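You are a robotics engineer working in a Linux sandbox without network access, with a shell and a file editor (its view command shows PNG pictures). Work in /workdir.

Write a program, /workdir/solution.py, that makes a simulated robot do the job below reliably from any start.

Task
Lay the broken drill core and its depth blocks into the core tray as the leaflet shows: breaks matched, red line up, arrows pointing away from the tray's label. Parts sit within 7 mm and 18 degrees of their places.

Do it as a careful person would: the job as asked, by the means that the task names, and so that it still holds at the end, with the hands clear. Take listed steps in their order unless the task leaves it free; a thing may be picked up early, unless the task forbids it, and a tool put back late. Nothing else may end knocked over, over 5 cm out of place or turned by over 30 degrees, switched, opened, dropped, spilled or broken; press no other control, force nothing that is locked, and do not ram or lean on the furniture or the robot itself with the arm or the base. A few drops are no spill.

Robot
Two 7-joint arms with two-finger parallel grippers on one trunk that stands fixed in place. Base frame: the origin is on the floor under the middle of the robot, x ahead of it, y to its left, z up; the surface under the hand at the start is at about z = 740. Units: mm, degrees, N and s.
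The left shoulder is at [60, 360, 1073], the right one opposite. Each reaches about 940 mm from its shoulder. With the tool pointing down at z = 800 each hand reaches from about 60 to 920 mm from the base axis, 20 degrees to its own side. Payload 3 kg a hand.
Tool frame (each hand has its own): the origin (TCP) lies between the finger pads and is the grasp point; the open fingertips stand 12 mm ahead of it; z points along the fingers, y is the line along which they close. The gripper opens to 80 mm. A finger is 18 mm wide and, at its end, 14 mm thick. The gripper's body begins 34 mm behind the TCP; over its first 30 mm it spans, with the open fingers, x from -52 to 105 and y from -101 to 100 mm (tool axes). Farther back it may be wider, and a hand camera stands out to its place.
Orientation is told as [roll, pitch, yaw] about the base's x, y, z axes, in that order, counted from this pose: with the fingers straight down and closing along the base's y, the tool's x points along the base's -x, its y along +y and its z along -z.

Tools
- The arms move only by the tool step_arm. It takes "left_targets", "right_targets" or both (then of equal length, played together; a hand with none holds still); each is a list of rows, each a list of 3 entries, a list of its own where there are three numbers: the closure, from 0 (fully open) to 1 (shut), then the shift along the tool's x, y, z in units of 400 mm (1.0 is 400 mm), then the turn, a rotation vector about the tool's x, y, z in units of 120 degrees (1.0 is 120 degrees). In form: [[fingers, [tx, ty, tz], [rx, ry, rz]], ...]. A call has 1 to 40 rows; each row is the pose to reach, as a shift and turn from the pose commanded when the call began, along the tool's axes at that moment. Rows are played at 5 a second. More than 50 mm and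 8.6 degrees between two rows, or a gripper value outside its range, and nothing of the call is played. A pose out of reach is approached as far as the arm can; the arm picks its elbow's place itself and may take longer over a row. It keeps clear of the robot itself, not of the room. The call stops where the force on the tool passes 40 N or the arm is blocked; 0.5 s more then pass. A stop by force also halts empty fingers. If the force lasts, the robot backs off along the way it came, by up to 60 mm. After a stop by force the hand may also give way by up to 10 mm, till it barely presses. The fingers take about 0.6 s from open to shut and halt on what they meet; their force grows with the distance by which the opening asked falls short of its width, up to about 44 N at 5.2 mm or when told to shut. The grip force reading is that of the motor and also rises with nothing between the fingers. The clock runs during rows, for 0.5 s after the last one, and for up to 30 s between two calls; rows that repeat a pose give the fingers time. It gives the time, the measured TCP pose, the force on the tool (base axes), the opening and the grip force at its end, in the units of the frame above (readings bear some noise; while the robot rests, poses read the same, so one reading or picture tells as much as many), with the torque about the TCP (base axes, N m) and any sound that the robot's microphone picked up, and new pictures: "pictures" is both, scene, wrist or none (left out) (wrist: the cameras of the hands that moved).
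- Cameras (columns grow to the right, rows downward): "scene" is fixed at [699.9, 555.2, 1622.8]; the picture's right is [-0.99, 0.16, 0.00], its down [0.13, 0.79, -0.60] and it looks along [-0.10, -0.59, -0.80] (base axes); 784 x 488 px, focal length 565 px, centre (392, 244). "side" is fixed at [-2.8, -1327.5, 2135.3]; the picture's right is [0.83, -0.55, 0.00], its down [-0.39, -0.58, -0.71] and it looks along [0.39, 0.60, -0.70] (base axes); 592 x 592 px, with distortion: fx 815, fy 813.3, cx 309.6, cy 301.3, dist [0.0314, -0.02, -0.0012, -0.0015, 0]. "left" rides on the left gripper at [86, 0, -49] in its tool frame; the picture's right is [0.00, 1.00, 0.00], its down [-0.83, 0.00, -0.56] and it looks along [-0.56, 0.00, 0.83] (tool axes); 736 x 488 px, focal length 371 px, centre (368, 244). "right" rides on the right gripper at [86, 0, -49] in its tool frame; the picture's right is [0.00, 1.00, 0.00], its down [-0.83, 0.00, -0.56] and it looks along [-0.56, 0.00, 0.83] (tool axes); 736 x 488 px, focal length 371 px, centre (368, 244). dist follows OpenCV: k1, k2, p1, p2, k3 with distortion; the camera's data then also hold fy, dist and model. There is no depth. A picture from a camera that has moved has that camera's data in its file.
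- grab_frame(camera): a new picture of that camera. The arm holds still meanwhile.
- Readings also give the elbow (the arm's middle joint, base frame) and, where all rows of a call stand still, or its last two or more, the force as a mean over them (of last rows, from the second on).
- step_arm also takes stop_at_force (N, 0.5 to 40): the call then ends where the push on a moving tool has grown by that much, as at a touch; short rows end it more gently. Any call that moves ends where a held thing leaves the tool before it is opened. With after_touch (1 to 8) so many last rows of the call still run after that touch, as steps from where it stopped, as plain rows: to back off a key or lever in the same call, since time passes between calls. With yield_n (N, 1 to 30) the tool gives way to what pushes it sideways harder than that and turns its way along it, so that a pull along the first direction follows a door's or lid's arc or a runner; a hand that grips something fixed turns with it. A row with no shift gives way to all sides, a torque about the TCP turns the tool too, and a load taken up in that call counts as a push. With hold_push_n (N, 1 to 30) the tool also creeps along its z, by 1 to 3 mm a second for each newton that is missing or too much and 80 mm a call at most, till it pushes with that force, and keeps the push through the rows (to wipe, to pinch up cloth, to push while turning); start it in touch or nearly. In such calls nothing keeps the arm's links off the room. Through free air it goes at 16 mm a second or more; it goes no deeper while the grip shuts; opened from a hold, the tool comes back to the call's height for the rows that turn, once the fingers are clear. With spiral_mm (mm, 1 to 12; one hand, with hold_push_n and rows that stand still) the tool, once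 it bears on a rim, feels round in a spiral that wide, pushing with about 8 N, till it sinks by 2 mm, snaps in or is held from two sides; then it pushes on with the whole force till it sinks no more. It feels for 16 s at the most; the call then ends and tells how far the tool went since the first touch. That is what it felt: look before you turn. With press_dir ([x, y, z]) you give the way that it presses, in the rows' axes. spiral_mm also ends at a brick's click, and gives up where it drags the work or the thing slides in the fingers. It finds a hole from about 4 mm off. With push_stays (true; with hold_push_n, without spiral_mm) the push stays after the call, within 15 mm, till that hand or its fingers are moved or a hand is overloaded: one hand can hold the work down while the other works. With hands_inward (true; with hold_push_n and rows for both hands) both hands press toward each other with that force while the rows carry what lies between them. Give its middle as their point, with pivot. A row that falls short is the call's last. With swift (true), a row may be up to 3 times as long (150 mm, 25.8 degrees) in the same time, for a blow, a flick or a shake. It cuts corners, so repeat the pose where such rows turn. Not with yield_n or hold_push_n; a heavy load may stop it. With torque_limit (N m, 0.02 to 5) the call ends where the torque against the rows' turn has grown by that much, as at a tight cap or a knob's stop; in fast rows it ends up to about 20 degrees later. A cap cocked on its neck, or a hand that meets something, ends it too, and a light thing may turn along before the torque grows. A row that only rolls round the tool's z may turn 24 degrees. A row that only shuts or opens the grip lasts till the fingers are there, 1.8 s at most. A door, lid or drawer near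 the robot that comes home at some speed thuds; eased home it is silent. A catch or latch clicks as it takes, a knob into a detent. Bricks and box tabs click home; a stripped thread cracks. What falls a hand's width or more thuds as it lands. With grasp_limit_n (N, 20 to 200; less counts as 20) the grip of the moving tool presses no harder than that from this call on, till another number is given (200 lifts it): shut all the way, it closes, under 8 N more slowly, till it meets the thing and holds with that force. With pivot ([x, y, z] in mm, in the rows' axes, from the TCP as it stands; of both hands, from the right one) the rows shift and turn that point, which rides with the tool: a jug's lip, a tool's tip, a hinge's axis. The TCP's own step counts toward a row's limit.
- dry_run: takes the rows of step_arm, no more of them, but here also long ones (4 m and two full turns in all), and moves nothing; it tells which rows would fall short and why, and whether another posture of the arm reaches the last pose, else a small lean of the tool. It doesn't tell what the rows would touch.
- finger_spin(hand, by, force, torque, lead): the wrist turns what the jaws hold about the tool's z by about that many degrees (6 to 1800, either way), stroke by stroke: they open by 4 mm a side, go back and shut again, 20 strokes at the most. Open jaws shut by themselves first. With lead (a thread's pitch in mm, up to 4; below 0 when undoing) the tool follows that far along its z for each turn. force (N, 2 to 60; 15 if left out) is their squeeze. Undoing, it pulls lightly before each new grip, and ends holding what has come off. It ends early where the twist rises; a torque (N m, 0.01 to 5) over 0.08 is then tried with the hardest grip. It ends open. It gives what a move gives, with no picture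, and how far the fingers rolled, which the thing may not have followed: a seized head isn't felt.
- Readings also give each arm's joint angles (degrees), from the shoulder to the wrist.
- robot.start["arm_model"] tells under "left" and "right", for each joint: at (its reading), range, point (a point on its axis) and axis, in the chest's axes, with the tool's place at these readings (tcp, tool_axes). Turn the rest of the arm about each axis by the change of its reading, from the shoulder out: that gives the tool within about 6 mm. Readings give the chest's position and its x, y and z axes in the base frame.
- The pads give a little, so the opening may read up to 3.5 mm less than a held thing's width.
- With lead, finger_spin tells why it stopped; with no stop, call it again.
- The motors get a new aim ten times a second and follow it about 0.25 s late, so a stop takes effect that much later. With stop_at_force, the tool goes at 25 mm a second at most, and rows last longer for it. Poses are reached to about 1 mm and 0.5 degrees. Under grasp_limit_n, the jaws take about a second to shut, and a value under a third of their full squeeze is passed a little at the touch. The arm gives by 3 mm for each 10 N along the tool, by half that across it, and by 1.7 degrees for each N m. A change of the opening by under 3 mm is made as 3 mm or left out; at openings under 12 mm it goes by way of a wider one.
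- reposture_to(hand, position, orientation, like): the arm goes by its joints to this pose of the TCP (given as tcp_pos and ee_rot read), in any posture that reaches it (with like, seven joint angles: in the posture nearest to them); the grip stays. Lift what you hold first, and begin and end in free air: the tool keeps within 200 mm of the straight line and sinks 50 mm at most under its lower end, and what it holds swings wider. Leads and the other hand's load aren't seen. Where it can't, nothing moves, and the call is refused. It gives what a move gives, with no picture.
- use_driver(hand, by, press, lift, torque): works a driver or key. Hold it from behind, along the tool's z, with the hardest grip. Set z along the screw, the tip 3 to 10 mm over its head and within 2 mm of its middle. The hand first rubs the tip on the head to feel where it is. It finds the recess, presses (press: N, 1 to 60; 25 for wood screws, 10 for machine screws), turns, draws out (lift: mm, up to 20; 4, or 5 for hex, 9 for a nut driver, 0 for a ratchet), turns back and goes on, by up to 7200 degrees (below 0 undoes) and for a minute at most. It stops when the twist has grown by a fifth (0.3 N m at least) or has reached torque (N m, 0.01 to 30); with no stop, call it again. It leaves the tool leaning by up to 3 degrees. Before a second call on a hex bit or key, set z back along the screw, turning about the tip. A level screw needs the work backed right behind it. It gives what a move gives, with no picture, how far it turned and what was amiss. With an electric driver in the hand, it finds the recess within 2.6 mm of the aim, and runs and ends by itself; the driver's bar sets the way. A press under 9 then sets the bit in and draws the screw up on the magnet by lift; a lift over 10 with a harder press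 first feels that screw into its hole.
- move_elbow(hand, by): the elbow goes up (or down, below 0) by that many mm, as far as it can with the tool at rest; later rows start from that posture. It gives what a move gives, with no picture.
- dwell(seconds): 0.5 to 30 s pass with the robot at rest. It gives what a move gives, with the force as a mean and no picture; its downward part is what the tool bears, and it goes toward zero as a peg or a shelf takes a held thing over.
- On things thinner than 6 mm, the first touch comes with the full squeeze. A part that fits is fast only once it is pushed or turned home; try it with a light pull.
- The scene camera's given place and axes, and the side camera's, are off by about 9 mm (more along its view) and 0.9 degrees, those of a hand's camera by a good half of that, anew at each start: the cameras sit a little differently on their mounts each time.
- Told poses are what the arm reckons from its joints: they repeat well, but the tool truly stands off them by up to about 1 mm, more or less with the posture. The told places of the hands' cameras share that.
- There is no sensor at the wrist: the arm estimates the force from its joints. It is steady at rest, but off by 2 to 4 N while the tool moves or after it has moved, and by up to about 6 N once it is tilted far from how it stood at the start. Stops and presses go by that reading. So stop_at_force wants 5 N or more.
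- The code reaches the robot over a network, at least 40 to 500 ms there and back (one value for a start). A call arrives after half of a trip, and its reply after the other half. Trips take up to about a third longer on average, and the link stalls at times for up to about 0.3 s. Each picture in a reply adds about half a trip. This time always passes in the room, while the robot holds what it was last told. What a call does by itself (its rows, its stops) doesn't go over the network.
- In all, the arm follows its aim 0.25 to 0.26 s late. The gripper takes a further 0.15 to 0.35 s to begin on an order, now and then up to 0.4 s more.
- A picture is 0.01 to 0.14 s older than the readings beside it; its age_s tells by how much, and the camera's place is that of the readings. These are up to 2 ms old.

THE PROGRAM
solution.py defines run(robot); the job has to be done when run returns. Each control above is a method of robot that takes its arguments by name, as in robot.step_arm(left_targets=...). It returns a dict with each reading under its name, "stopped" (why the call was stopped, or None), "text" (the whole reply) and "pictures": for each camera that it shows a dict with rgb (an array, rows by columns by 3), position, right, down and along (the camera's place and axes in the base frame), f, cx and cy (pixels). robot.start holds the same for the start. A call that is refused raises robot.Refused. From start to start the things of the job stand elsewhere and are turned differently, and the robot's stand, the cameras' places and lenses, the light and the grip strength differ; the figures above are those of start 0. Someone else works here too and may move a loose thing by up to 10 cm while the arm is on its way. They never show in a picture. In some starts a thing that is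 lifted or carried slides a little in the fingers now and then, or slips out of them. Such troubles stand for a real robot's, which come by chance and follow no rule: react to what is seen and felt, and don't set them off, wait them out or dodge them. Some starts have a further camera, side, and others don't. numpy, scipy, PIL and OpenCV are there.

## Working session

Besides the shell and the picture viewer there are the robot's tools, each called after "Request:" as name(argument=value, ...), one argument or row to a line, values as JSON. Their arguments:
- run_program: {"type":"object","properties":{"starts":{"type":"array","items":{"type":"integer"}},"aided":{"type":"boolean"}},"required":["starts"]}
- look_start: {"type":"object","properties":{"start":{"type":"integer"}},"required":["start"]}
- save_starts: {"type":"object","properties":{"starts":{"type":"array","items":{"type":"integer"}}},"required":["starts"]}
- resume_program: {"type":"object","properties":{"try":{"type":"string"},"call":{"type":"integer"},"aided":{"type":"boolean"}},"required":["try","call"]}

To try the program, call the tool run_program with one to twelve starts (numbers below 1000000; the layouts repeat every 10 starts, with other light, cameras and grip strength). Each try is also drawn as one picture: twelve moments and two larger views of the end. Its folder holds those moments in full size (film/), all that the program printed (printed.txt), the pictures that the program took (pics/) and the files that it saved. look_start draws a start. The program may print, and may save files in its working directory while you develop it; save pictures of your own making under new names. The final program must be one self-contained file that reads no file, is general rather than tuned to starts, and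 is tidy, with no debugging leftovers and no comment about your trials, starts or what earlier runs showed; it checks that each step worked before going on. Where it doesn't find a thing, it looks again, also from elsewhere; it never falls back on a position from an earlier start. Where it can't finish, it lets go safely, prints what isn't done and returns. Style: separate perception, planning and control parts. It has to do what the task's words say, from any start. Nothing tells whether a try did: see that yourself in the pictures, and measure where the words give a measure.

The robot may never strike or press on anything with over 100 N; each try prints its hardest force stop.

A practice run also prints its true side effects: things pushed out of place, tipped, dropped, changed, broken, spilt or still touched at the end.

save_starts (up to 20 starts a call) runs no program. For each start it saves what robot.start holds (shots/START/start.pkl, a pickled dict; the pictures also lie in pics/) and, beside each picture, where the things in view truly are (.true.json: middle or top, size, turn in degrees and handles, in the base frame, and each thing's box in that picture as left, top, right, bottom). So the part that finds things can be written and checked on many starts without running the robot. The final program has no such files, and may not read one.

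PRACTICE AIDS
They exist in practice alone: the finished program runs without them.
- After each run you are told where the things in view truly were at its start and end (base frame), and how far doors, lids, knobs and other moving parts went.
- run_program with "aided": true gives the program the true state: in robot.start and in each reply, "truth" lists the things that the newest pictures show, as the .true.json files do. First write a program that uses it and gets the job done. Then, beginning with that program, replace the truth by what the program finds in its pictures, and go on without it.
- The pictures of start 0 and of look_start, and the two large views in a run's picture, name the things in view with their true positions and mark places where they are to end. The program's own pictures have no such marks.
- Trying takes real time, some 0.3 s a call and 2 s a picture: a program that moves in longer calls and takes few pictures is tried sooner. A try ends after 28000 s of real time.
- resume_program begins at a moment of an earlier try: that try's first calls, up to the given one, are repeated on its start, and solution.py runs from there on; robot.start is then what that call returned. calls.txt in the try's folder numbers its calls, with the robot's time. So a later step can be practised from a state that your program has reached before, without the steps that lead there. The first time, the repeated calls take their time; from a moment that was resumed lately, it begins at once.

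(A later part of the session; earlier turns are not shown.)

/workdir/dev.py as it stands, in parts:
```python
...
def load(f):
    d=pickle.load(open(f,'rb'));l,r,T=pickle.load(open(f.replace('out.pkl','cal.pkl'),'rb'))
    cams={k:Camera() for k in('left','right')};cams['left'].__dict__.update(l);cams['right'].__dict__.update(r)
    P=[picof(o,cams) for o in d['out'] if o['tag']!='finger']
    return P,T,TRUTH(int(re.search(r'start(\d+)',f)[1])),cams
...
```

```bash
cd /workdir && cat src/f_control.py src/debug.py
```

```text
# ======================================================================================
# Control
# ======================================================================================

class Arm:
    """One arm with its gripper and its camera."""
    ROWS_A_CALL, GUARD_FORCE = 22, 10.0

    def __init__(self, robot, side):
        self.robot, self.side, self.camera = robot, side, Camera()
        self.home = tool_pose(np.multiply(HOME_PLACE, (1, SIDES[side], 1)))
        self.opening = WIDE_OPEN
        self.read(robot.start)

    def read(self, reply):
        roll, pitch, yaw = reply[f"{self.side}_ee_rot"]
        self.pose = pose(reply[f"{self.side}_tcp_pos"], yaw, pitch, roll) @ FINGERS_DOWN
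        self.gap, self.elbow = reply[f"{self.side}_finger_gap"], reply[f"{self.side}_elbow"]

    @property
    def holding(self):
        return self.opening == 0 and self.gap > 10

    def play(self, tools, **options):
        """Plays tool poses as the rows of one call, and tells whether it ran to its end."""
        rows = [[float(1 - self.opening / WIDE_OPEN), (step[:3, 3] / 400).tolist(), (turn_of(step) / 120).tolist()]
                for step in inverse(self.pose) @ [*tools, tools[-1]]]
        reply = self.robot.step_arm(**{f"{self.side}_targets": rows}, **options)
        self.read(reply)
        return not reply["stopped"]

    def follow(self, path, **options):
        """Moves along a path of tool poses, and tells whether the tool came to rest at the last one."""
        for tools in np.array_split(path, np.ceil(len(path) / self.ROWS_A_CALL)):
            if not (self.play(tools, **options) and alike(self.pose, tools[-1], 1.3, 0.8)):
                self.play([self.pose] * 3)
            if not alike(self.pose, tools[-1], 3, 1.5):
                return False
        return True

    def raise_elbow(self):
        """Brings a sagging elbow back up to where the planner takes it to be."""
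        sag = arm_joints(self.side, self.pose[None])[1][0, 2] - self.elbow[2]
        if sag > 20:
            with contextlib.suppress(self.robot.Refused):
                self.read(self.robot.move_elbow(hand=self.side, by=float(sag)))

    def unwind(self):
        """At home, undoes whatever twist the joints have taken on, which would cost reach."""
        joints = [float(angle * (1 if i % 2 else SIDES[self.side])) for i, angle in enumerate(HOME_JOINTS)]
        with contextlib.suppress(self.robot.Refused):
            self.read(self.robot.reposture_to(hand=self.side, position=self.home[:3, 3].tolist(),
                                              orientation=[0.0, 0.0, 0.0], like=joints))

    def move(self, *tools):
        return self.follow(path_through(self.side, [self.pose, *tools]))

    def feel(self, *tools):
        """Like move, but slowly, and only until the tool meets something."""
        return self.follow(path_through(self.side, [self.pose, *tools], 4.5), stop_at_force=self.GUARD_FORCE)

    def grip(self, opening):
        self.opening = opening
        self.follow(np.array([self.pose] * 2))

    def look(self):
        reply = self.robot.grab_frame(camera=self.side)
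        boxes = apply(self.pose, HAND_CORNERS.fingers(self.gap)).reshape(2, -1, 8, 3)
        covers = [np.concatenate(pair) for finger in boxes for pair in itertools.pairwise(finger)]
        return Picture(reply["pictures"][self.side], self.camera, covers)


class Job:
    """Lays the parts in the leaflet's order."""
    TRIES, GOOD_FIT, PASSABLE_FIT = 20, (4.0, 10.0), (6.0, 15.0)

    def __init__(self, robot):
        self.arms = {side: Arm(robot, side) for side in SIDES}
        self.scene = Scene()
        self.planner = Planner(self.scene)

    def run(self):
        if not any(self.survey(shift) for shift in (0 * X, -40 * X + 60 * Y, -60 * Y - 60 * Z)):
            return
        for part in self.scene.parts:
            self.search(part)
        for _ in range(3):
            turns = []
            while due := [part for part in self.undone() if turns.count(part) < 2]:
                turns.append(due[0])
                self.lay(due[0])
            self.inspect()
            if not self.undone():
                return

    def undone(self):
        return [part for part in self.scene.parts if not self.sits(part, self.PASSABLE_FIT)]

    def sits(self, part, limits):
        return np.less(self.scene.misfit(part), limits).all()

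    def survey(self, shift):
        """Looks the table over from high up and from close by, and maps all that is on it."""
        scene, cameras = self.scene, [arm.camera for arm in self.arms.values()]
        self.arms["right"].move(self.arms["right"].home)
        high = self.tour({side: [tool_pose(shift + (440, y + aside, 1230), 0, -14) for y in ys for aside in (35, -35)]
                          for side, ys in (("left", [300]), ("right", [-150, -560]))})
        for camera in cameras:
            camera.table_colour = usual_table_colour([view for view in high if view.camera is camera], scene.height)
        if not scene.find_tray(high):
            return False
        low = self.tour({side: self.close_views(side) for side in SIDES})
        if not scene.calibrate(low, cameras):
            return False
        for picture in high + low:
            picture.locate()
            scene.note_bare_table(picture)
        scene.leaflet = find_leaflet(high[::2] + low, scene.tray.pose)
        scene.find_racks(high[::2] + low)
        scene.find_parts(high[::2] + low)
        scene.find_clutter(zip(high[::2], high[1::2]), high + low)
        return True

    def tour(self, views):
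        """Pictures from poses high enough to need no planning, one arm after the other."""
        pictures = []
        for side, tools in views.items():
            arm = self.arms[side]
            for tool in tools:
                arm.move(tool)
                pictures.append(arm.look())
            if arm.move(arm.home):
                arm.unwind()
        return pictures

    def close_views(self, side):
        """Poses that show an end of the tray from several sides, and then the table beside it."""
        views = [(-85, 130, 160, 85, 0), (-55, 130, 160, 0, -15), (-105, 130, 160, 0, 12), (-85, 150, 160, -85, 0),
                 (0, 320, 220, 0, -6), (-170, 250, 260, 0, 5), (-170, 440, 260, 0, 5)]
        return [tool_pose(self.scene.tray.pose[:3, 3] + (x, y * SIDES[side], z), yaw * SIDES[side], pitch)
                for x, y, z, yaw, pitch in views]

    def travel(self, arm, goal, load=None):
        """Brings a hand to a pose by a clear path, with the other arm out of the way."""
        return all(self.park(other) for other in self.arms.values() if other is not arm) and self.go(arm, goal, load)

    def go(self, arm, goal, load=None):
        path = self.planner.route(arm.side, arm.pose, goal, max(arm.opening, arm.gap), load)
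        if arrived := path is not None and arm.follow(path):
            arm.raise_elbow()
        return arrived

    def park(self, arm):
        if not alike(arm.pose, arm.home, 30, 10) and self.go(arm, arm.home):
            arm.unwind()
        return alike(arm.pose, arm.home, 150, 180)

    def look_at(self, point, distance):
        """A picture of a point, or None where no hand gets there."""
        side, tool = self.planner.view_of(point, distance)
        return self.arms[side].look() if side and self.travel(self.arms[side], tool) else None

    def search(self, part):
        """Looks for a part: closely wherever there is a clue, and then all over the table."""
        scene = self.scene
        spots = [scene.tray.pose[:3, 3] + (x, y, 0) for x, y in
                 ((-130, -440), (-130, -150), (-130, 150), (-130, 440), (0, 0), (110, -350), (110, 380))]
        spots.sort(key=lambda spot: min((norm(spot - clue[:3, 3]) for clue in part.clues), default=0))
        followed = 0
        while part.pose is None and spots:
            if followed < min(len(part.clues), 5):
                picture = self.look_at(np.r_[part.clues[followed][:2, 3], scene.height + 20], 210)
                followed += 1
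            else:
                picture = self.look_at(spots.pop(0), 330)
            if picture:
                scene.review(picture)
        return part.pose is not None

    def lay(self, part):
        """Moves a part until it is seen to sit at its place, or no way is left."""
        stuck = False
        for _ in range(self.TRIES):
            if part.pose is None and not self.search(part) or self.sits(part, self.GOOD_FIT):
                return
            move = self.planner.next_move(part)
            if move.side:
                move = self.approach(move)
                if move.side and (move := self.pick(move)).side:
                    self.put(move)
            elif stuck or not (picture := self.look_at(part.pose[:3, 3], 210)):
                return
            else:
                self.scene.review(picture, [part])
                stuck = True

    def approach(self, move):
        """Takes a close look at a part from above its grasp, and gives the move as it should then be made."""
        arm, part, expected = self.arms[move.side], move.part, move.part.pose
        arm.opening = move.opening
        if not self.travel(arm, above(expected @ move.grasp, HOVER)):
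            self.planner.mishaps[arm.side].append(expected @ move.grasp)
            self.park(arm)
            return NO_MOVE
        self.scene.review(arm.look(), [part])
        if part.pose is None or not alike(part.pose, expected, 12, 15):
            return NO_MOVE
        return self.planner.refined(move)

    def pick(self, move):
        """Grips and lifts a part, and gives the move to go on with if the part is then in the hand."""
        arm, part, tool = self.arms[move.side], move.part, move.part.pose @ move.grasp
        if arm.feel(above(tool, HOVER - 10), tool):
            arm.grip(0)
            if not arm.holding or move.opening < WIDE_OPEN and abs(arm.gap + SPARE_OPENING - move.opening) > 4:
                arm.grip(move.opening)
        if not arm.holding:
            self.planner.mishaps[arm.side].append(tool)
            arm.move(above(arm.pose, HOVER + tool[2, 3] - arm.pose[2, 3]))
            return NO_MOVE
        if move.opening == WIDE_OPEN and arm.gap < 2 * Core.RADIUS + 2:
            move = squared(move)
        arm.move(moved(arm.pose, 15 * Z), moved(arm.pose, HOVER * Z))
        return move if self.still_held(arm, part) else NO_MOVE

    def still_held(self, arm, part):
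        """Whether a part is in the hand. If it has slipped out, it is to be looked for under the hand."""
        part.clues = [arm.pose] + (part.clues[:1] if part.held else [])
        part.pose, part.held = None, arm.holding
        if not part.held:
            arm.opening = WIDE_OPEN
        return part.held

    def put(self, move):
        """Carries the held part to the move's end and lets it go there, or else at some free spot."""
        arm, part = self.arms[move.side], move.part
        to_place = self.scene.misfit(part, move.end)[0] < 1
        for attempt in range(5):
            hover = moved(move.end @ move.grasp, HOVER * Z)
            arrived = self.travel(arm, hover, apply(inverse(move.grasp), part.shape.skin))
            picture = arm.look()
            if not self.still_held(arm, part):
                return
            if move.opening < WIDE_OPEN:
                move = move._replace(grasp=self.scene.measure_grasp(picture, part, arm.pose, move.grasp))
            picture.cover(apply(arm.pose @ inverse(move.grasp), 1.1 * part.shape.corners))
            self.scene.check_tray(picture)
            self.scene.review(picture)
            ends = self.planner.goals(part, np.arange(-6, 6.1, 1.5)) if to_place else [(move.end, 0.0)]
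            ready = self.planner.release(move, [pair for pair in ends if alike(pair[0], move.end, 15, 30)])
            if arrived and ready.side and self.lower(arm, ready):
                return self.let_go(arm, ready)
            if not self.still_held(arm, part):
                return
            self.planner.mishaps[arm.side].append(move.end @ move.grasp)
            if attempt or not ready.side:
                spare = self.planner.release(move, self.planner.rests(part, part.shape.rests_near(move.end), False))
                if spare.side:
                    move, to_place = spare, False
        self.touch_down(arm)
        return self.let_go(arm, move)

    def lower(self, arm, move):
        """Brings the held part down clear of its neighbours, and then up against them."""
        tool = moved(move.end @ move.grasp, max(move.lift, 0.5) * Z)
        entry = moved(tool, self.planner.entry(move.part, move.end) + 2 * Z)
        arm.feel(moved(entry, (HOVER - 10) * Z), entry, moved(tool, 2 * Z), tool)
        if alike(arm.pose, tool, 4, 3) or alike(arm.pose, entry, 3, 3):
            return True
        arm.move(moved(arm.pose, (HOVER + tool[2, 3] - arm.pose[2, 3]) * Z))
        return False

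    def touch_down(self, arm):
        arm.feel(moved(arm.pose, (self.scene.height + PAD_AHEAD - arm.pose[2, 3]) * Z))

    def let_go(self, arm, move):
        """Opens the hand, draws it back and looks how the part has come to lie."""
        move.part.pose, move.part.held = arm.pose @ inverse(move.grasp), False
        arm.grip(move.opening)
        arm.move(above(arm.pose, 15), above(arm.pose, HOVER))
        self.scene.review(arm.look(), [move.part])

    def inspect(self):
        """Measures all parts in the tray once more from above."""
        for x in (95, -95):
            if picture := self.look_at(apply(self.scene.tray.pose, (x, -10, 20)), 250):
                self.scene.check_tray(picture)
                self.scene.review(picture, [part for part in self.scene.parts
                                            if part.place[0, 3] * x > 0 and self.scene.misfit(part)[0] < 20])

    def finish(self):
        """Sets down whatever is still held, takes the hands clear and tells what isn't done."""
        for part in self.undone():
            print(f"Not done: the {part.name} is not at its place in the tray.")
        for arm in self.arms.values():
            if arm.holding:
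                self.touch_down(arm)
                arm.grip(min(arm.gap + SPARE_OPENING, WIDE_OPEN))
                arm.move(above(arm.pose, HOVER))
            self.park(arm)


def run(robot):
    job = Job(robot)
    try:
        job.run()
    except robot.Refused as refusal:
        print(f"The robot refused a move: {refusal}")
    finally:
        job.finish()


import pickle,time,traceback,copy
np.set_printoptions(precision=1,suppress=True,linewidth=200)
_LOG=open('log.txt','w');_S=dict(clock=0,n=0,job=None,truth={},looks=[],t0=time.time())
def log(*a): print('%3d %5.0f'%(_S['n'],_S['clock']),*a,file=_LOG,flush=True)
def _d(T): return 'None' if T is None else '%s%s'%(T[:3,3],angles_of(T))
def _t(T): return '%s yaw %.0f tilt %.0f lean %.0f'%(T[:3,3],angles_of(T@FINGERS_DOWN)[0],np.degrees(np.arccos(-T[2,2].clip(-1,1))),np.degrees(np.arcsin(T[2,1])))
def _snap(S): return dict(tray=S.tray.pose,racks=[r.pose for r in S.racks],parts=[p.pose for p in S.parts],held=[p.held for p in S.parts])
class _Robot:
    def __init__(s,r): s.r,s.start,s.Refused=r,r.start,r.Refused
    def __getattr__(s,name):
        def call(**k):
            try: o=getattr(s.r,name)(**k)
            except s.Refused as e: log('   REFUSED',name,str(e)[:200]);raise
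            _S['n']+=1;_S['clock']=o.get('clock',_S['clock']);_S['last']=o
            if o.get('truth'): _S['truth']={t['name']:t for t in (o['truth']['things'] if isinstance(o['truth'],dict) else o['truth'])}
            _S.setdefault('all',{}).update(_S['truth'])
            extra=[l for l in o['text'].split('\n') if l and not l.startswith(('clock','left_','right_','chest','left joints','right joints','taken','stops so far','stopped'))]
            if extra or o['stopped']: log('   !',str(o['stopped'])[:90],str(extra)[:200])
            if _S['n']==900: raise RuntimeError('dev cap on calls')
            return o
        return call
def _wrap(cls,name,after=None,before=None):
    f=getattr(cls,name)
    def g(self,*a,**k):
        b=before(self,*a) if before else None
        t=time.time();r=f(self,*a,**k);_S['dt']=time.time()-t;_S['b']=b
        if after: after(self,r,*a)
        return r
    setattr(cls,name,g)
def _err(part,T):
    t=_S['truth'].get(part.name)
    if t is None or T is None: return ''
    c=apply(T,(part.shape.low+part.shape.high)/2)
    return 'ERR %s %.0f'%(c-t['centre'],wrapped(2*(angles_of(T)[0]-t['yaw']))/2)+(' tilt %s'%t['tilt'] if t.get('tilt') else '')
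def _look(a,p):
    o=_S['last'];sh={k:v for k,v in o['pictures'][a.side].items() if k!='rgb'}
    _S['looks'].append(dict(n=_S['n'],side=a.side,tool=a.pose,gap=a.gap,shot=sh,covers=list(p.covers),scene=_snap(_S['job'].scene),truth=_S['truth']))
_wrap(Arm,'look',_look)
_wrap(Arm,'unwind',lambda a,r:(abs(_S['b'][2])>60 or abs(_S['last'][a.side+'_joint angles'][2])>20) and log('   unwind',a.side,_S['b'],_S['last'][a.side+'_joint angles']),lambda a:_S['last'][a.side+'_joint angles'])
_wrap(Arm,'follow',lambda a,r,path:r or log('   short',a.side,_t(a.pose),'aim',_t(path[-1])))
_wrap(Arm,'grip',lambda a,r,o:log('   grip',a.side[0],round(o),'gap',a.gap,_t(a.pose),'F',np.array(_S['last'][a.side+'_wrist_force'])))
def _survey(j,r,*a):
    S=j.scene;log('survey',r,_d(S.tray.pose),len(S.racks),'racks, leaflet',S.leaflet and (inverse(S.tray.pose)@S.leaflet.pose)[:3,3],'missing',[p.name for p in S.parts if p.pose is None],'%.0fs'%_S['dt'])
    if r: _S['survey']=dict(_snap(S),bare=S.bare.copy(),obst=S.clutter.data,leaflet=S.leaflet and (S.leaflet.shape.prisms[0].ends,S.leaflet.pose))
_wrap(Job,'survey',_survey)
_wrap(Job,'lay',before=lambda j,p:log('LAY',p.name,_d(p.pose)))
_wrap(Job,'search',lambda j,r,p:log('  SEARCHED',p.name,r))
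_wrap(Job,'inspect',before=lambda j:log('INSPECT'))
def _move(tag):
    def f(pl,m,*a):
        if not m.side: return log(' ',tag,'NO MOVE')
        if tag=='plan' or m.cost>8: log(' ',tag,m.part.name,m.side,'%.1f'%m.cost,'open %.0f lift %.1f'%(m.opening,m.lift),'GOAL' if pl.scene.misfit(m.part,m.end)[0]<1 else 'REST '+_d(m.end),'%.1fs'%_S['dt'])
    return f
for _n,_g in(('next_move','plan'),('refined','refined'),('release','release')): _wrap(Planner,_n,_move(_g))
_wrap(Planner,'route',lambda p,r,*a:(r is None or _S['dt']>2) and log('  route',r is not None,'%.1fs'%_S['dt'],_t(a[1]),'->',_t(a[2])))
def _measure(S,r,pic,p):
    near=S.misfit(p)[0]<25
    log('   measure',p.name,('PLACE '+_d(min((inverse(q)@p.pose for q in S.places(p)),key=lambda T:norm(turn_of(T))))) if near else _d(p.pose),_err(p,p.pose),'scores',np.array(_S['scores'])*10)
_wrap(Scene,'measure',_measure,lambda *a:_S.update(scores=[]))
for _n in('fit_lying','best_fit'): _wrap(Scene,_n,lambda S,r,*a:_S.setdefault('scores',[]).append(r.score))
_wrap(Scene,'measure_grasp',lambda S,r,pic,p,tool,g:log('   hold',_d(g@inverse(r)),_err(p,tool@inverse(r))))
_wrap(Scene,'check_tray',lambda S,r,pic:log('   tray',r,_d(S.tray.pose)))
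def _review(S,r,*a):
    for p,T in zip(S.parts,_S['rb']):
        if (T is None)!=(p.pose is None): log('   LOST' if p.pose is None else '   FOUND',p.name,_d(p.pose),_err(p,p.pose))
_wrap(Scene,'review',_review,lambda S,*a:_S.update(rb=[p.pose for p in S.parts]))
_wrap(Job,'__init__',lambda j,r,*a:_S.update(job=j))
_run=run
def run(robot):
    try: _run(_Robot(robot))
    except Exception: log(traceback.format_exc());raise
    finally:
        import resource
        j=_S['job'];log('END real %.0fs cpu %.0fs %d MB'%(time.time()-_S['t0'],time.process_time(),resource.getrusage(0).ru_maxrss/1024),'worst seen',np.max([j.scene.misfit(p) for p in j.scene.parts],axis=0),'true tilt',max([t.get('tilt',0) for t in _S['all'].values()]+[-1]))
        pickle.dump(dict(looks=_S['looks'],survey=_S.get('survey'),end=_snap(j.scene),cams={s:a.camera.__dict__ for s,a in j.arms.items()}),open('state.pkl','wb'))
```

```bash
cd /workdir && cat dev.py t16.py t17.py t18.py t23.py ed.py lg.sh pv.py; ls runs
```

```text
import os
os.environ['OMP_NUM_THREADS']='1';os.environ['OPENBLAS_NUM_THREADS']='1'
import glob,pickle,re,time,sys
from mont import mont,save
for f in sorted(glob.glob('/workdir/src/[a-z]_*.py')): exec(compile(open(f).read(),f,'exec'))
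np.set_printoptions(precision=2,suppress=True,linewidth=170)
TR={0:(715,-259),1:(765,-59),2:(715,-109),3:(765,-159),4:(715,-109),5:(715,-259),6:(715,-159),7:(715,-159),8:(715,-59),9:(715,-59)}
def toolof(o,side):
    r,p,y=o[side+'_ee_rot'];return pose(o[side+'_tcp_pos'],y,p,r)@np.diag([-1.,1,-1,1])
def fingers(gap):
    out=[]
    for s in(1,-1):
        out.append(np.array([(x,s*(gap/2+y),z) for x in(-9.5,9.5) for y,z in((0,12.5),(14,12.5),(0,-7),(16,-7))]))
        out.append(np.array([(x,s*(gap/2+y),z) for x in(-11,11) for y,z in((9,-6),(17,-6),(14,-34),(28,-30))]))
    return out
def picof(o,cams,side=None):
    side=side or o['side'];T=toolof(o,side)
    return Picture(o['pictures'][side],cams[side],[apply(T,c) for c in fingers(o[side+'_finger_gap'])])
def draw(p,items,im=None,others=(),g=1.3,s=1):
    if im is None: im=cv2.resize(np.clip(p.rgb*g,0,255).astype(np.uint8),None,fx=s,fy=s,interpolation=cv2.INTER_CUBIC)
    for sh,T in items:
        e=find_edges(p,sh,T,[o for o in others if o.pose is not T],3)
        if e is None: continue
        for a,w in zip(p.project(apply(T,e.points)),e.weights):
            u,v=((a+.5)*s-.5).round().astype(int);im[max(v,0):v+min(s,2),max(u,0):u+min(s,2)]=(0,255,0) if w>.5 else (255,0,255)
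    return im
def load(f):
    d=pickle.load(open(f,'rb'));l,r,T=pickle.load(open(f.replace('out.pkl','cal.pkl'),'rb'))
    cams={k:Camera() for k in('left','right')};cams['left'].__dict__.update(l);cams['right'].__dict__.update(r)
    P=[picof(o,cams) for o in d['out'] if o['tag']!='finger']
    return P,T,TRUTH(int(re.search(r'start(\d+)',f)[1])),cams
def TRUTH(s):
    import json
    T={}
    for st in (s%10,s%10+10):
        for f in sorted(glob.glob(f'/workdir/shots/{st}/pics/*.true.json')):
            for t in json.load(open(f))['things']: T.setdefault(t['name'],t)
    return T
SETS=[f.replace('cal.pkl','out.pkl') for f in sorted(glob.glob('/workdir/runs/00[56]_*/cal.pkl'))]
SH={n:s for _,r in LEAFLET for n,_,s in r}
class Run:
    def __init__(s,name):
        s.dir=glob.glob(f'/workdir/runs/{name}*')[0] if '/' not in name else name
        s.d=pickle.load(open(s.dir+'/state.pkl','rb'));s.looks=s.d['looks'];s.start=int(re.search(r'start(\d+)',s.dir)[1])
        s.files=[f for f in sorted(glob.glob(s.dir+'/pics/*.png'),key=lambda f:int(os.path.basename(f).split('_')[0])) if '/000_' not in f]
        s.cams={k:Camera() for k in SIDES}
        for k in SIDES: s.cams[k].__dict__.update(s.d['cams'][k])
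    def idx(s,n): return [l['n'] for l in s.looks].index(n)
    def pic(s,i):
        l=s.looks[i];return Picture(dict(l['shot'],rgb=np.ascontiguousarray(cv2.imread(s.files[i])[...,::-1])),s.cams[l['side']],list(l['covers']))
    def scene(s,i=None):
        v=s.d['survey'];d=v if i is None else s.looks[i]['scene']
        S=Scene();S.tray.pose=d['tray'];S.height=v['tray'][2,3];S.racks=[Thing(RACK,r) for r in d['racks']];S.bare=v['bare'].copy();S.clutter=cKDTree(v['obst'])
        if v['leaflet']: S.leaflet=Thing(leaflet_stand(v['leaflet'][0]),v['leaflet'][1])
        for p,T,h in zip(S.parts,d['parts'],d['held']):p.pose=T;p.held=h
        return S
def part_of(S,name): return [p for p in S.parts if p.name.startswith(name)][0]
def mapim(S):
    O=S.clutter.data;pts=O[np.argsort(O[:,2])];im=cv2.resize(np.dstack([S.bare*70]*3).astype(np.uint8),None,fx=2,fy=2,interpolation=0)
    for t in S.solids(): cv2.polylines(im,[cv2.convexHull(((apply(t.pose,t.shape.corners)[:,1::-1]-[-1000,380])/2).astype(np.int32))],True,(255,255,255))
    col=cv2.applyColorMap(np.clip((pts[:,2]-720)*.8,0,255).astype(np.uint8),cv2.COLORMAP_TURBO)[:,0,::-1]
    for q,k in zip(((pts[:,:2]-[380,-1000])/2).astype(int),col):
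        if q.min()>=0: im[q[0]:q[0]+2,q[1]:q[1]+2]=k
    return im
from dev import *
ims=[]
def crop(v,items,c,others,s=3,h=190):
    im=draw(v,items,s=s,others=others);u,w=(v.project(c)*s).astype(int)
    b=cv2.resize((v.body(items[0][0])*255).astype(np.uint8),None,fx=s,fy=s)
    return np.vstack([np.pad(i,((h,h),(h,h),(0,0)))[w:w+2*h,u:u+2*h] for i in (im,np.dstack([b]*3))])
for a in sys.argv[1:]:
    r,n,name=a.split(',');R=Run(r);i=R.idx(int(n));S=R.scene(i);p=part_of(S,name);v=R.pic(i)
    T=p.pose if p.pose is not None else S.places(p)[0]
    f=S.fit_lying([v],p,T);ims.append(crop(v,[(p.shape,f.pose)],f.pose[:3,3],S.things(p)));print(a,f.score,contrast([v],p.shape,f.pose),S.misfit(p,f.pose))
cv2.imwrite('v/a.png',np.hstack(ims)[...,::-1])
from dev import *
R=Run('012_start9');i=R.idx(260);S=R.scene(i);p=part_of(S,'short marl');p0=p.pose
P=Planner(S);rng=np.random.default_rng(0)
for k in range(8):
    p.pose=moved(p0,rng.normal(0,1.5,3)*[1,1,0]*(k>0),rng.normal(0,1)*Z*(k>0))
    t=time.time();m=P.next_move(p)
    if not m.side: print('none',p.pose[:3,3]);continue
    T=p.pose@m.grasp;print('%.1f'%m.cost,m.side,m.opening,'%.1fs'%(time.time()-t),m.grasp[:3,3],split('right',T),UPPER_ARM+FOREARM-norm(arm_joints('right',T[None])[0]-SHOULDERS['right']),P.arm_room('right',T[None],p),P.refined(m).cost,end=' ')
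    print(P.route('right',tool_pose((340,-430,1060)),above(T,55),80) is not None,end=' ')
    m=squared(m);p.pose=None;print(m.grasp[:3,1],m.grasp[:3,3],P.route('right',moved(T,55*Z),moved(m.end@m.grasp,55*Z),36,apply(inverse(m.grasp),p.shape.skin)) is not None)
from dev import *
R=Run('012_start9');i=R.idx(260);S=R.scene(i);p=part_of(S,'short marl');P=Planner(S)
rng=np.random.default_rng(0);N=150000
par=np.column_stack([rng.uniform(-70,70,N),rng.uniform(-24,24,N),rng.uniform(-20,20,N),rng.uniform(-20,20,N),rng.uniform(-55,55,N),rng.uniform(-2,10,N),rng.integers(0,2,N)*180])
G=np.array([pose((x,0,0))@pose(yaw=s,roll=l)@pose((0,y,pad_depth(pi)-b),0,pi)@tool_pose((0,0,0),f) for s,x,y,l,pi,b,f in par])
T=p.pose@G;slack=UPPER_ARM+FOREARM-norm(arm_joints('right',T)[0]-SHOULDERS['right'])
ok=slack>1;par,G,T,slack=par[ok],G[ok],T[ok],slack[ok];print(ok.sum())
own=p.shape.distance(apply(G,ROUGH_HAND.fingers(80.)),6).min(1);ok=own>2;par,G,T,slack,own=par[ok],G[ok],T[ok],slack[ok],own[ok];print(ok.sum())
fr=P.finger_room(T,80.,p);ar=P.arm_room('right',T,p);ok=(fr>.8)&(ar>2);print(ok.sum())
print('skew x y lean pitch bite flip')
for k in np.argsort(-np.where(ok,np.minimum(slack,ar+3),-9))[:25]: print(par[k].round(),slack[k].round(1),own[k].round(1),fr[k].round(1),ar[k].round(1),split('right',T[k]).round())
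ims=[cv2.resize(R.pic(i).rgb,None,fx=.55,fy=.55) for i,l in enumerate(R.looks) if 323<l['n']<=343][:9]
print([l['n'] for l in R.looks if 323<l['n']<=343])
while len(ims)%3: ims.append(ims[0]*0)
cv2.imwrite('v/a.png',np.vstack([np.hstack(ims[i:i+3]) for i in range(0,len(ims),3)])[...,::-1])
# offline: survey again, then plan every part's first move and its routes
from t21 import *
for name in sys.argv[1:]:
    print(name);R=Run(name)
    if R.d['survey']:
        S=R.scene(24);A=[R.pic(i) for i in range(20)]
        for p,T in zip(S.parts,R.d['survey']['parts']):
            if T is not None: p.pose=T
        S.find_clutter(zip(A[0:6:2],A[1:6:2]),A)
    else: R,S=survey(name,False)
    P=Planner(S);print(len(S.clutter.data));cv2.imwrite('v/m_%s.png'%name,mapim(S)[...,::-1])
    for p in S.parts:
        if p.pose[0,3]>800 or abs(p.pose[1,3]-S.tray.pose[1,3])>340:
            t=time.time();m=P.next_move(p);dt=time.time()-t
            if not m.side: print('  NO MOVE',p.name,p.pose[:2,3])
            else:
                q=m.part;T=q.pose@m.grasp;home=tool_pose(np.multiply(HOME_PLACE,(1,SIDES[m.side],1)));r1=P.route(m.side,home,above(T,55),m.opening) is not None
                keep,q.pose=q.pose,None;r2=P.route(m.side,moved(T,55*Z),moved(m.end@m.grasp,55*Z),36,apply(inverse(m.grasp),q.shape.skin)) is not None;q.pose=keep
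                if m.cost>10 or not(r1 and r2) or q is not p: print('  ',p.name,p.pose[:2,3],q is not p and q.name,'%.1f'%m.cost,m.opening,r1,r2,'%.0fs'%dt)
        p.pose=S.places(p)[0]
def sub(f,old,new,cnt=1):
    f='/workdir/src/'+f;s=open(f).read()
    assert s.count(old)==cnt,(f,old[:60],s.count(old))
    open(f,'w').write(s.replace(old,new))
def between(f,a,b,new):
    f='/workdir/src/'+f;s=open(f).read()
    assert s.count(a)==1,(f,a,s.count(a))
    i=s.index(a);j=s.index(b,i+1) if b else len(s)
    open(f,'w').write(s[:i]+new+s[j:])
#!/usr/bin/env bash
# prints the unusual lines of a run's log
python3 - "$@" <<'P'
import sys,re,glob
for d in sys.argv[1:]:
  for f in sorted(glob.glob(f'/workdir/runs/{d}*/log.txt')):
    print('==',f.split('/')[-2])
    for l in open(f):
        l=l.rstrip();nums=[[float(x) for x in g.split()] for g in re.findall(r'\[([-\d. ]+)\]',l)]
        if ' grip ' in l or 'tray True' in l or ' LAY ' in l or ('SEARCHED' in l and 'True' in l): continue
        if ' hold ' in l and max(map(abs,nums[0]))<2.5 and max(map(abs,nums[1]))<6: continue
        if ' measure ' in l and 'None' not in l:
            ok=max(nums[-1])>5
            if 'PLACE' in l: ok&=max(map(abs,nums[0]))<2.6 and max(map(abs,nums[1]))<5
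            if 'ERR' in l: ok&=max(map(abs,nums[2]))<2
            if ok: continue
        if re.search(r' (plan|refined|release) ',l) and 'GOAL' in l and float(re.search(r' ([\d.]+) open',l)[1])<12: continue
        print(re.sub(r' +',' ',l).replace(' piece','').replace(' depth block','')[:170])
P
from dev import *
ims=[];s=float(sys.argv[1])
for a in sys.argv[2:]:
    r,*ns=a.split(',');R=Run(r)
    for n in ns:
        i=min(range(len(R.looks)),key=lambda i:abs(R.looks[i]['n']-int(n)));im=cv2.resize(R.pic(i).rgb,None,fx=s,fy=s,interpolation=cv2.INTER_AREA)
        cv2.putText(im,str(R.looks[i]['n']),(5,20),0,.7,(255,255,0),2);ims.append(im)
k=min(len(ims),int(1250/ims[0].shape[1]))
while len(ims)%k: ims.append(ims[0]*0)
cv2.imwrite('v/a.png',np.vstack([np.hstack(ims[i:i+k]) for i in range(0,len(ims),k)])[...,::-1])
002_start0
003_start9
004_start2
004_start4
005_start1
005_start3
005_start5
006_start20
006_start22
006_start24
006_start26
006_start27
006_start28
006_start29
007_start2
008_start2
009_start2
010_start4
011_start4
012_start1
012_start4
012_start9
013_start1
014_start10
014_start12
014_start13
014_start15
014_start16
014_start17
014_start18
014_start19
015_start11
015_start15
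015_start16
015_start17
015_start18
015_start19
```

View /workdir/start0/pics/000_scene.png

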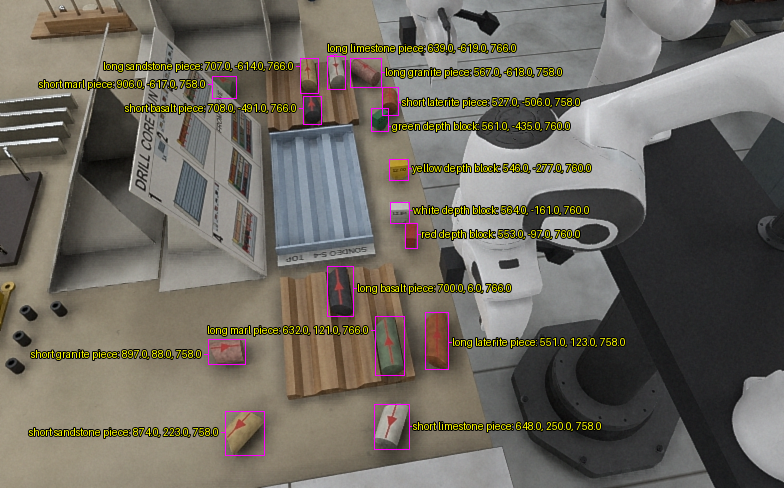

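```bash
cd /workdir && ./lg.sh 015_start15 | head -60; ./lg.sh 015_start11 | head -50; ./lg.sh 015_start19 | head -60
```

```text
== 015_start15
 54 98 survey True [ 714.7 -259.7 739.4][-90. -0. 0.] 2 racks, leaflet [ -0. 108.8 -0. ] missing [] 303s
 60 143 ! stopped in row 9 (right hand): the held thing left the tool; the commanded pose is now the []
 61 144 short right [ 692.6 -149.7 837.8] yaw 32 tilt 0 lean 0 aim [ 772.7 -117.2 839.9] yaw -0 tilt 0 lean -0
 91 196 SEARCHED yellow False
 93 203 short right [ 732. -149.8 899. ] yaw -0 tilt 15 lean 0 aim [ 729.3 -149.7 896.7] yaw 0 tilt 15 lean 0
120 251 SEARCHED yellow False
122 256 measure short laterite None scores [0. 0. 0.]
122 256 plan short laterite right 20.7 open 44 lift 0.0 REST [ 556. -232. 757.4][180. -0. 0.] 3.4s
124 262 plan short laterite right 107.6 open 44 lift 0.0 REST [ 556. -336. 757.4][ 180. -0. -108.] 21.2s
127 284 plan short laterite right 28.8 open 44 lift 0.0 REST [ 556. -284. 757.4][180. -0. -18.] 2.9s
152 338 plan long laterite left 24.6 open 44 lift 0.0 REST [ 556. -232. 757.4][ 0. -0. 0.] 6.9s
236 540 FOUND yellow [ 646.4 -145.8 764.4][109. -0. -0.] ERR [ 0.4 -1.8 1.4] -71 tilt 68
236 540 plan short marl right 11.2 open 80 lift 0.0 REST [ 552. -156. 757.4][180. -0. 0.] 1.7s
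239 550 refined short marl right 9.2 open 80 lift 0.0 REST [ 552. -156. 757.4][180. -0. 0.] 0.6s
245 569 ! None ["right hand out of reach, approached as far as the arm can: row 1 (row 1: the arm would meet the robot's body; short by 14.0 mm and 3.0 degrees)"]
246 571 short right [ 336. -299.1 817.9] yaw -158 tilt 27 lean -5 aim [ 535.6 -168. 818.3] yaw -147 tilt 30 lean -4
249 577 ! None ['right hand out of reach, approached as far as the arm can: row 1']
255 588 ! None ["right hand out of reach, approached as far as the arm can: row 9 (row 9: the arm would meet the robot's body; short by 8.0 mm and 0.0 degrees)"]
256 590 short right [ 330.6 -252.9 819.4] yaw -147 tilt 30 lean -4 aim [ 561.2 -152. 819.6] yaw 24 tilt 1 lean -1
257 591 ! None ["right hand out of reach, approached as far as the arm can: row 2 (row 2: the arm would meet the robot's body; short by 27.0 mm and 0.0 degrees)"]
258 593 short right [ 330.6 -252.9 819.4] yaw -147 tilt 30 lean -4 aim [ 340. -430. 1060.] yaw 0 tilt 0 lean 0
285 656 plan short limestone left 19.5 open 44 lift 0.0 REST [ 552. -156. 757.4][ 0. -0. 0.] 2.1s
322 741 plan yellow left 2.3 open 28 lift 0.0 REST [ 552. -104. 759.4][ 0. -0. 0.] 0.5s
328 756 measure yellow None scores [1.6 1.7 0. 4.5 3.2 4.8 4.5 0. ]
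328 756 LOST yellow None
344 795 ! stopped in row 10 (right hand): the force on the tool changed by as much as was asked; the []
345 797 short right [ 657.2 -119.9 805.2] yaw 90 tilt 0 lean -0 aim [ 656.7 -117.8 778.3] yaw 90 tilt 0 lean -0
349 803 ! stopped in row 11 (right hand): the force on the tool changed by as much as was asked; the []
350 805 short right [ 656.7 -119.5 805.2] yaw 90 tilt 0 lean -0 aim [ 656.9 -117.9 778.4] yaw 90 tilt 0 lean -0
371 853 ! stopped in row 11 (left hand): the force on the tool changed by as much as was asked; the []
372 855 short left [ 656.7 -117.8 804.7] yaw -90 tilt 1 lean 0 aim [ 656.7 -116.4 777.4] yaw -90 tilt 1 lean -0
376 861 ! stopped in row 11 (left hand): the force on the tool changed by as much as was asked; the []
377 863 short left [ 657.1 -117.7 804.4] yaw -90 tilt 0 lean 0 aim [ 656.8 -115.9 777.9] yaw -90 tilt 1 lean -0
395 903 ! stopped in row 11 (left hand): the force on the tool changed by as much as was asked; the []
396 904 short left [ 657.3 -119. 799.8] yaw -90 tilt 14 lean 0 aim [ 657.1 -117.9 773.7] yaw -90 tilt 14 lean 0
401 912 ! stopped in row 11 (left hand): the force on the tool changed by as much as was asked; the []
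402 914 short left [ 657.1 -119.5 800. ] yaw -90 tilt 13 lean 1 aim [ 656.9 -118.1 773.8] yaw -90 tilt 13 lean 0
422 961 ! stopped in row 11 (right hand): the force on the tool changed by as much as was asked; the []
423 963 short right [ 657.2 -119.4 799.2] yaw 89 tilt 15 lean 0 aim [ 656.5 -118.3 774.1] yaw 90 tilt 15 lean 0
427 969 ! stopped in row 11 (right hand): the force on the tool changed by as much as was asked; the []
428 971 short right [ 657. -118.4 799.6] yaw 90 tilt 15 lean 0 aim [ 656.7 -118.2 774.2] yaw 90 tilt 15 lean 0
447 1015 ! stopped in row 11 (left hand): the force on the tool changed by as much as was asked; the []
448 1016 short left [ 659.8 -119. 810.9] yaw -180 tilt 2 lean -0 aim [ 658.8 -117.4 785.8] yaw -179 tilt 2 lean -0
453 1024 ! stopped in row 12 (left hand): the force on the tool changed by as much as was asked; the []
454 1026 short left [ 659.4 -119.3 811.4] yaw -179 tilt 2 lean 0 aim [ 658.9 -117.2 785.7] yaw -179 tilt 2 lean -0
473 1071 ! stopped in row 11 (right hand): the force on the tool changed by as much as was asked; the []
474 1072 short right [ 656.6 -119.1 811.1] yaw 0 tilt 2 lean -0 aim [ 655.9 -117.5 785.1] yaw 0 tilt 2 lean -0
478 1078 ! stopped in row 11 (right hand): the force on the tool changed by as much as was asked; the []
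479 1080 short right [ 656.7 -118.7 811. ] yaw 0 tilt 2 lean -0 aim [ 656. -117.5 785.8] yaw 0 tilt 2 lean -0
488 1100 short right [ 342.4 -429.3 1061.7] yaw 0 tilt 0 lean -0 aim [ 340. -430. 1060.] yaw 0 tilt 0 lean 0
496 1122 ! stopped in row 11 (left hand): the force on the tool changed by as much as was asked; the []
497 1123 short left [ 657.5 -118.8 811. ] yaw -0 tilt 2 lean 0 aim [ 656.2 -117.5 785.4] yaw -0 tilt 2 lean 0
501 1130 ! stopped in row 11 (left hand): the force on the tool changed by as much as was asked; the []
502 1131 short left [ 657. -119.6 811.4] yaw 0 tilt 2 lean 0 aim [ 656.6 -117.7 785.5] yaw 0 tilt 2 lean 0
521 1175 ! stopped in row 10 (right hand): the force on the tool changed by as much as was asked; the []
522 1176 short right [ 656.9 -118.1 812.7] yaw 180 tilt 2 lean 0 aim [ 656.3 -117. 785.1] yaw -180 tilt 2 lean -0
526 1183 ! stopped in row 10 (right hand): the force on the tool changed by as much as was asked; the []
527 1184 short right [ 657.5 -118.7 812.1] yaw -180 tilt 1 lean -0 aim [ 656.7 -117.3 785.5] yaw -180 tilt 2 lean -0
542 1218 ! stopped in row 10 (right hand): the force on the tool changed by as much as was asked; the []
== 015_start11
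 54 93 survey True [765.1 -59.3 740. ][-90. -0. 0.] 2 racks, leaflet [ -0. 108.8 -0. ] missing ['short marl'] 289s
 57 130 FOUND short marl [ 818.2 -440.5 766. ][-89.8 0. -0.8] ERR [ 0.1 0.2 -0. ] 0
 61 144 short left [579.4 -91.5 835.1] yaw -115 tilt 15 lean -0 aim [581.5 -91.4 837.4] yaw -115 tilt 15 lean -0
 77 180 plan short laterite right 21.5 open 44 lift 0.0 REST [ 604. -168. 758.][180. -0. 0.] 4.1s
110 257 plan long laterite left 25.8 open 44 lift 0.0 REST [604. -88. 758.][ 0. -0. 0.] 9.7s
142 336 plan short sandstone left 29.6 open 44 lift 0.0 REST [ 604. -168. 758.][ 0. -0. 0.] 2.1s
149 355 refined short sandstone left 8.1 open 44 lift 0.0 REST [ 604. -168. 758.][ 0. -0. 0.] 0.0s
257 602 measure red [ 593.5 -251.8 757.5][80.7 -0.6 0. ] ERR [ 0.5 2.2 -2.5] -0 scores [6.6 6.5 7.7 6.5 4.5 4.5 6. 7.7]
260 609 ! stopped in row 5 (right hand): the held thing left the tool; the commanded pose is now the []
263 614 FOUND red [ 593.8 -252.8 760. ][80.2 -0. 0. ] ERR [ 0.8 0.2 -0. ] -1
269 632 ! stopped in row 20 (right hand): the held thing left the tool; the commanded pose is now th []
276 646 FOUND red [706.5 56.1 762.1][176.4 80.3 -93.2] ERR [ 0.5 0.1 -2.9] -4 tilt 90
276 646 plan long basalt left 3.5 open 44 lift 0.0 REST [ 604. -168. 758.][ 0. -0. 0.] 1.5s
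287 673 plan white left 2.0 open 45 lift 0.0 REST [604. -64. 760.][ 0. -0. 0.] 0.4s
300 700 plan NO MOVE
303 709 measure red [708.1 56.2 755. ][176.8 90. -93.5] ERR [ 2.1 0.2 -10. ] -3 tilt 90 scores [6.6 6.6 5.2 3.6 3.5 5.5 3.9 3.6]
303 709 plan NO MOVE
303 709 plan NO MOVE
305 711 measure red [708.4 55.9 755. ][-107.9 90. -18. ] ERR [ 2.4 -0.1 -10. ] 72 tilt 90 scores [6.5 6.6 5.3 3. 3.6 6.6 3.1 5.3]
305 711 plan NO MOVE
305 711 plan short basalt right 10.1 open 80 lift 0.0 REST [604. 24. 758.][ 0. -0. 0.] 3.0s
312 730 refined short basalt right 8.3 open 80 lift 0.0 REST [604. 24. 758.][ 0. -0. 0.] 0.8s
330 773 short left [601.2 25.9 817. ] yaw 2 tilt 0 lean 0 aim [601.3 24.4 820.2] yaw 1 tilt 0 lean -0
343 804 ! stopped in row 11 (right hand): the force on the tool changed by as much as was asked; the []
344 806 short right [706.8 44.7 799.5] yaw 90 tilt 1 lean 0 aim [707.1 44.7 772.2] yaw 90 tilt 1 lean 0
348 812 ! stopped in row 11 (right hand): the force on the tool changed by as much as was asked; the []
349 813 short right [707.3 45. 797. ] yaw 90 tilt 2 lean 2 aim [707.2 44.5 771.4] yaw 90 tilt 2 lean 2
367 855 ! stopped in row 11 (left hand): the force on the tool changed by as much as was asked; the []
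368 856 short left [707.7 32.9 796.3] yaw -91 tilt 1 lean -1 aim [707.1 33. 772.1] yaw -91 tilt 1 lean -1
372 862 ! stopped in row 11 (left hand): the force on the tool changed by as much as was asked; the []
373 864 short left [707.5 33.4 796.3] yaw -92 tilt 1 lean -1 aim [706.8 33.1 771.8] yaw -91 tilt 1 lean -1
387 890 hold [-1.1 0.1 2.6][ 0.4 -2.2 -0.9] ERR [0.4 1.8 2.7] 0
388 894 ! stopped in row 11 (left hand): the force on the tool changed by as much as was asked; the []
389 895 short left [708.2 44.4 799.1] yaw -92 tilt 22 lean -2 aim [707.5 44.8 773.8] yaw -91 tilt 22 lean -2
393 901 ! stopped in row 10 (left hand): the force on the tool changed by as much as was asked; the []
394 903 short left [708.2 44.5 798.7] yaw -91 tilt 21 lean -1 aim [707.5 44.7 774.5] yaw -91 tilt 22 lean -1
410 934 ! stopped in row 11 (left hand): the force on the tool changed by as much as was asked; the []
411 936 short left [707.4 57.6 796.2] yaw -90 tilt 2 lean -1 aim [707.2 57.9 771.8] yaw -90 tilt 1 lean -1
415 942 ! stopped in row 11 (left hand): the force on the tool changed by as much as was asked; the []
416 943 short left [708.1 57.2 795.7] yaw -90 tilt 2 lean -1 aim [707.3 57.4 771.4] yaw -90 tilt 2 lean -2
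436 989 ! stopped in row 11 (right hand): the force on the tool changed by as much as was asked; the []
437 990 short right [707.5 46.8 798.3] yaw 90 tilt 20 lean 2 aim [707.4 46.9 773.7] yaw 89 tilt 20 lean 2
442 998 ! stopped in row 11 (right hand): the force on the tool changed by as much as was asked; the []
443 999 short right [708.5 47.1 797.7] yaw 90 tilt 20 lean 2 aim [707.3 47. 773.6] yaw 89 tilt 20 lean 2
447 1006 hold [ 0.1 -0.2 -2.6][ 0.1 -0.2 0. ] ERR [-0.2 0.5 -0.2] 0 tilt 1
463 1044 ! stopped in row 11 (left hand): the force on the tool changed by as much as was asked; the []
464 1046 short left [708.4 45.6 798.2] yaw 90 tilt 20 lean 0 aim [707.3 45.8 774.5] yaw 90 tilt 20 lean 1
469 1053 ! stopped in row 12 (left hand): the force on the tool changed by as much as was asked; the []
470 1055 short left [710. 45.9 797.1] yaw 90 tilt 20 lean 0 aim [707.4 45.9 774.5] yaw 90 tilt 20 lean 1
== 015_start19
 56 93 survey True [715.2 -59.9 739.9][-90. -0. 0.] 2 racks, leaflet [ 0. 108.8 -0.1] missing [] 278s
 91 203 plan short sandstone right 13.6 open 44 lift 0.7 GOAL 0.5s
 93 207 refined short sandstone right 12.8 open 44 lift 0.7 GOAL 0.0s
123 277 measure green [551. 55.9 756.6][154.7 -0. -0. ] ERR [-2. 0.9 -3.4] -0 scores [7.3 7.3 7.9 7.3 4. 3.3 6.2 7.9]
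148 333 plan short marl right 22.1 open 80 lift 0.0 REST [552. 72. 757.9][180. -0. 0.] 1.6s
152 352 ! None ['right hand out of reach, approached as far as the arm can: row 21 (row 21: joint 2, 7 at its end (1 is at the shoulder); short by 20.0 mm and 0.0 degrees
153 354 short right [ 915. -353.6 822.6] yaw -139 tilt 50 lean 4 aim [ 935.7 -353.8 820.2] yaw -139 tilt 50 lean 4
157 367 plan NO MOVE
160 374 plan NO MOVE
160 374 plan NO MOVE
162 377 plan NO MOVE
199 463 hold [-2.7 -0.4 -1.7][-0.1 0.4 -0. ] ERR [ 0.2 -2. -1.2] 0
214 492 plan long basalt left 72.4 open 44 lift 0.0 REST [544. 204. 757.9][ 0. -0. 54.] 6.0s
216 503 refined long basalt left 11.3 open 44 lift 0.0 REST [544. 204. 757.9][ 0. -0. 54.] 0.0s
226 524 plan long basalt left 27.2 open 44 lift 1.4 REST [540. 128. 757.9][ 0. -0. 18.] 3.6s
233 540 LOST short marl None
288 659 INSPECT
296 679 measure yellow PLACE [ 0.1 -0. -0.1][-0.7 0. 0. ] ERR [-0.5 -1.2 -0.1] -1 scores [5. 5. 5. 5. 4.2 2.9 3.7 5. ]
300 696 short right [ 891.1 -389.7 881.4] yaw 35 tilt 30 lean 0 aim [ 892.2 -387.1 882.9] yaw 35 tilt 30 lean -0
302 698 FOUND short marl [ 950.8 -346. 757.9][-109. 0. 0.8] ERR [ 0.3 -0.3 -0.1] -0
302 698 plan NO MOVE
304 702 plan NO MOVE
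304 702 plan NO MOVE
306 705 plan NO MOVE
306 705 INSPECT
314 725 measure green PLACE [-4.4 2.5 -3.3][0.3 6.1 2.7] ERR [ 2.1 3.1 -3.4] 0 scores [5. 4.7 5.5 4.2 3.5 1.3 2.5 4.2]
314 725 measure short basalt PLACE [ 0.5 -0.2 0.1][-0. -0. 1.6] ERR [-0.4 0. -0.1] 0 scores [4.9 4.9 4.9 2.4 2.8 0. ]
314 725 plan NO MOVE
316 730 plan NO MOVE
320 744 short right [ 892.8 -389.9 881.9] yaw 35 tilt 30 lean 0 aim [ 892.4 -387. 880.9] yaw 35 tilt 30 lean -0
320 744 plan NO MOVE
322 746 plan NO MOVE
322 746 INSPECT
329 764 measure green PLACE [-1. 0.9 0. ][-0.3 0. -0.1] ERR [ 0.6 -0.4 -0.1] -0 scores [4.9 4.9 4.9 5. 3.4 1.7 2.5 5. ]
329 764 measure short basalt PLACE [ 0.5 -0.1 0.1][-0.1 0. 1.4] ERR [-0.3 -0.1 -0.1] 0 scores [4.8 4.9 4.9 2.5 2.8 0. ]
332 773 END real 861s cpu 147s 334 MB worst seen [384.3 18.9] true tilt 0
```

```bash
cd /workdir && python - <<'E'
import pickle,numpy as np
d=pickle.load(open('shots/9/start.pkl','rb'))
for s in('left','right'):
    m=d['arm_model'][s]
    print(s,m if not isinstance(m,dict) else {k:v for k,v in m.items()})
E
sed -n 148,158p runs/015_start19/calls.txt | cut -c1-300; python pv.py .85 015_start19,155,159
```

```text
left {'at': [1.23, -5.77, 0.22, 131.94, 0.04, 53.86, 1.47], 'range': [[-164.0, 164.0], [-99.0, 99.0], [-164.0, 164.0], [6.0, 174.0], [-164.0, 164.0], [-33.0, 179.0], [-209.0, 119.0]], 'point': [[60.0, 360.0, 0.0], [60.0, 360.0, 0.0], [28.2, 360.7, 314.4], [110.3, 358.6, 322.7], [468.8, 349.6, 162.7], [468.8, 349.6, 162.7], [556.8, 347.4, 55.7]], 'axis': [[0.0, 0.0, -1.0], [0.0215, 0.9998, 0.0], [0.1006, -0.0022, -0.9949], [0.0252, 0.9997, 0.0004], [-0.8071, 0.0201, 0.5901], [0.0248, 0.9997, -0.0002], [0.0004, 0.0002, 1.0]], 'slides': [False, False, False, False, False, False, False], 'tcp': [556.7, 347.4, -44.3], 'tool_axes':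 [[-1.0, -0.0009, 0.0004], [-0.0009, 1.0, -0.0002], [-0.0004, -0.0002, -1.0]]}
right {'at': [23.09, 10.28, 3.02, 115.12, -0.71, 54.62, 26.46], 'range': [[-164.0, 164.0], [-99.0, 99.0], [-164.0, 164.0], [6.0, 174.0], [-164.0, 164.0], [-33.0, 179.0], [-209.0, 119.0]], 'point': [[60.0, -360.0, 0.0], [60.0, -360.0, 0.0], [111.9, -337.9, 310.9], [184.7, -302.1, 296.2], [508.3, -142.3, 141.2], [508.3, -142.3, 141.2], [587.1, -103.2, 34.2]], 'axis': [[0.0, 0.0, 1.0], [-0.3921, 0.9199, 0.0], [0.1641, 0.0699, 0.984], [-0.4392, 0.8983, 0.0094], [0.7301, 0.363, -0.579], [-0.4456, 0.8952, -0.0007], [0.0002, -0.0006, -1.0]], 'slides': [False, False, False, False, False, False, False], 'tcp': [587.1, -103.2, -65.8], 'tool_axes': [[-1.0, 0.0, -0.0002], [0.0, 1.0, -0.0006], [0.0002, -0.0006, -1.0]]}
148 333.0 s grab_frame
149 340.3 s step_arm
150 341.7 s reposture_to
151 347.6 s step_arm
152 352.4 s step_arm
153 353.8 s step_arm
154 359.2 s step_arm
155 364.4 s step_arm
156 365.9 s move_elbow
157 367.0 s reposture_to
158 373.0 s step_arm
```

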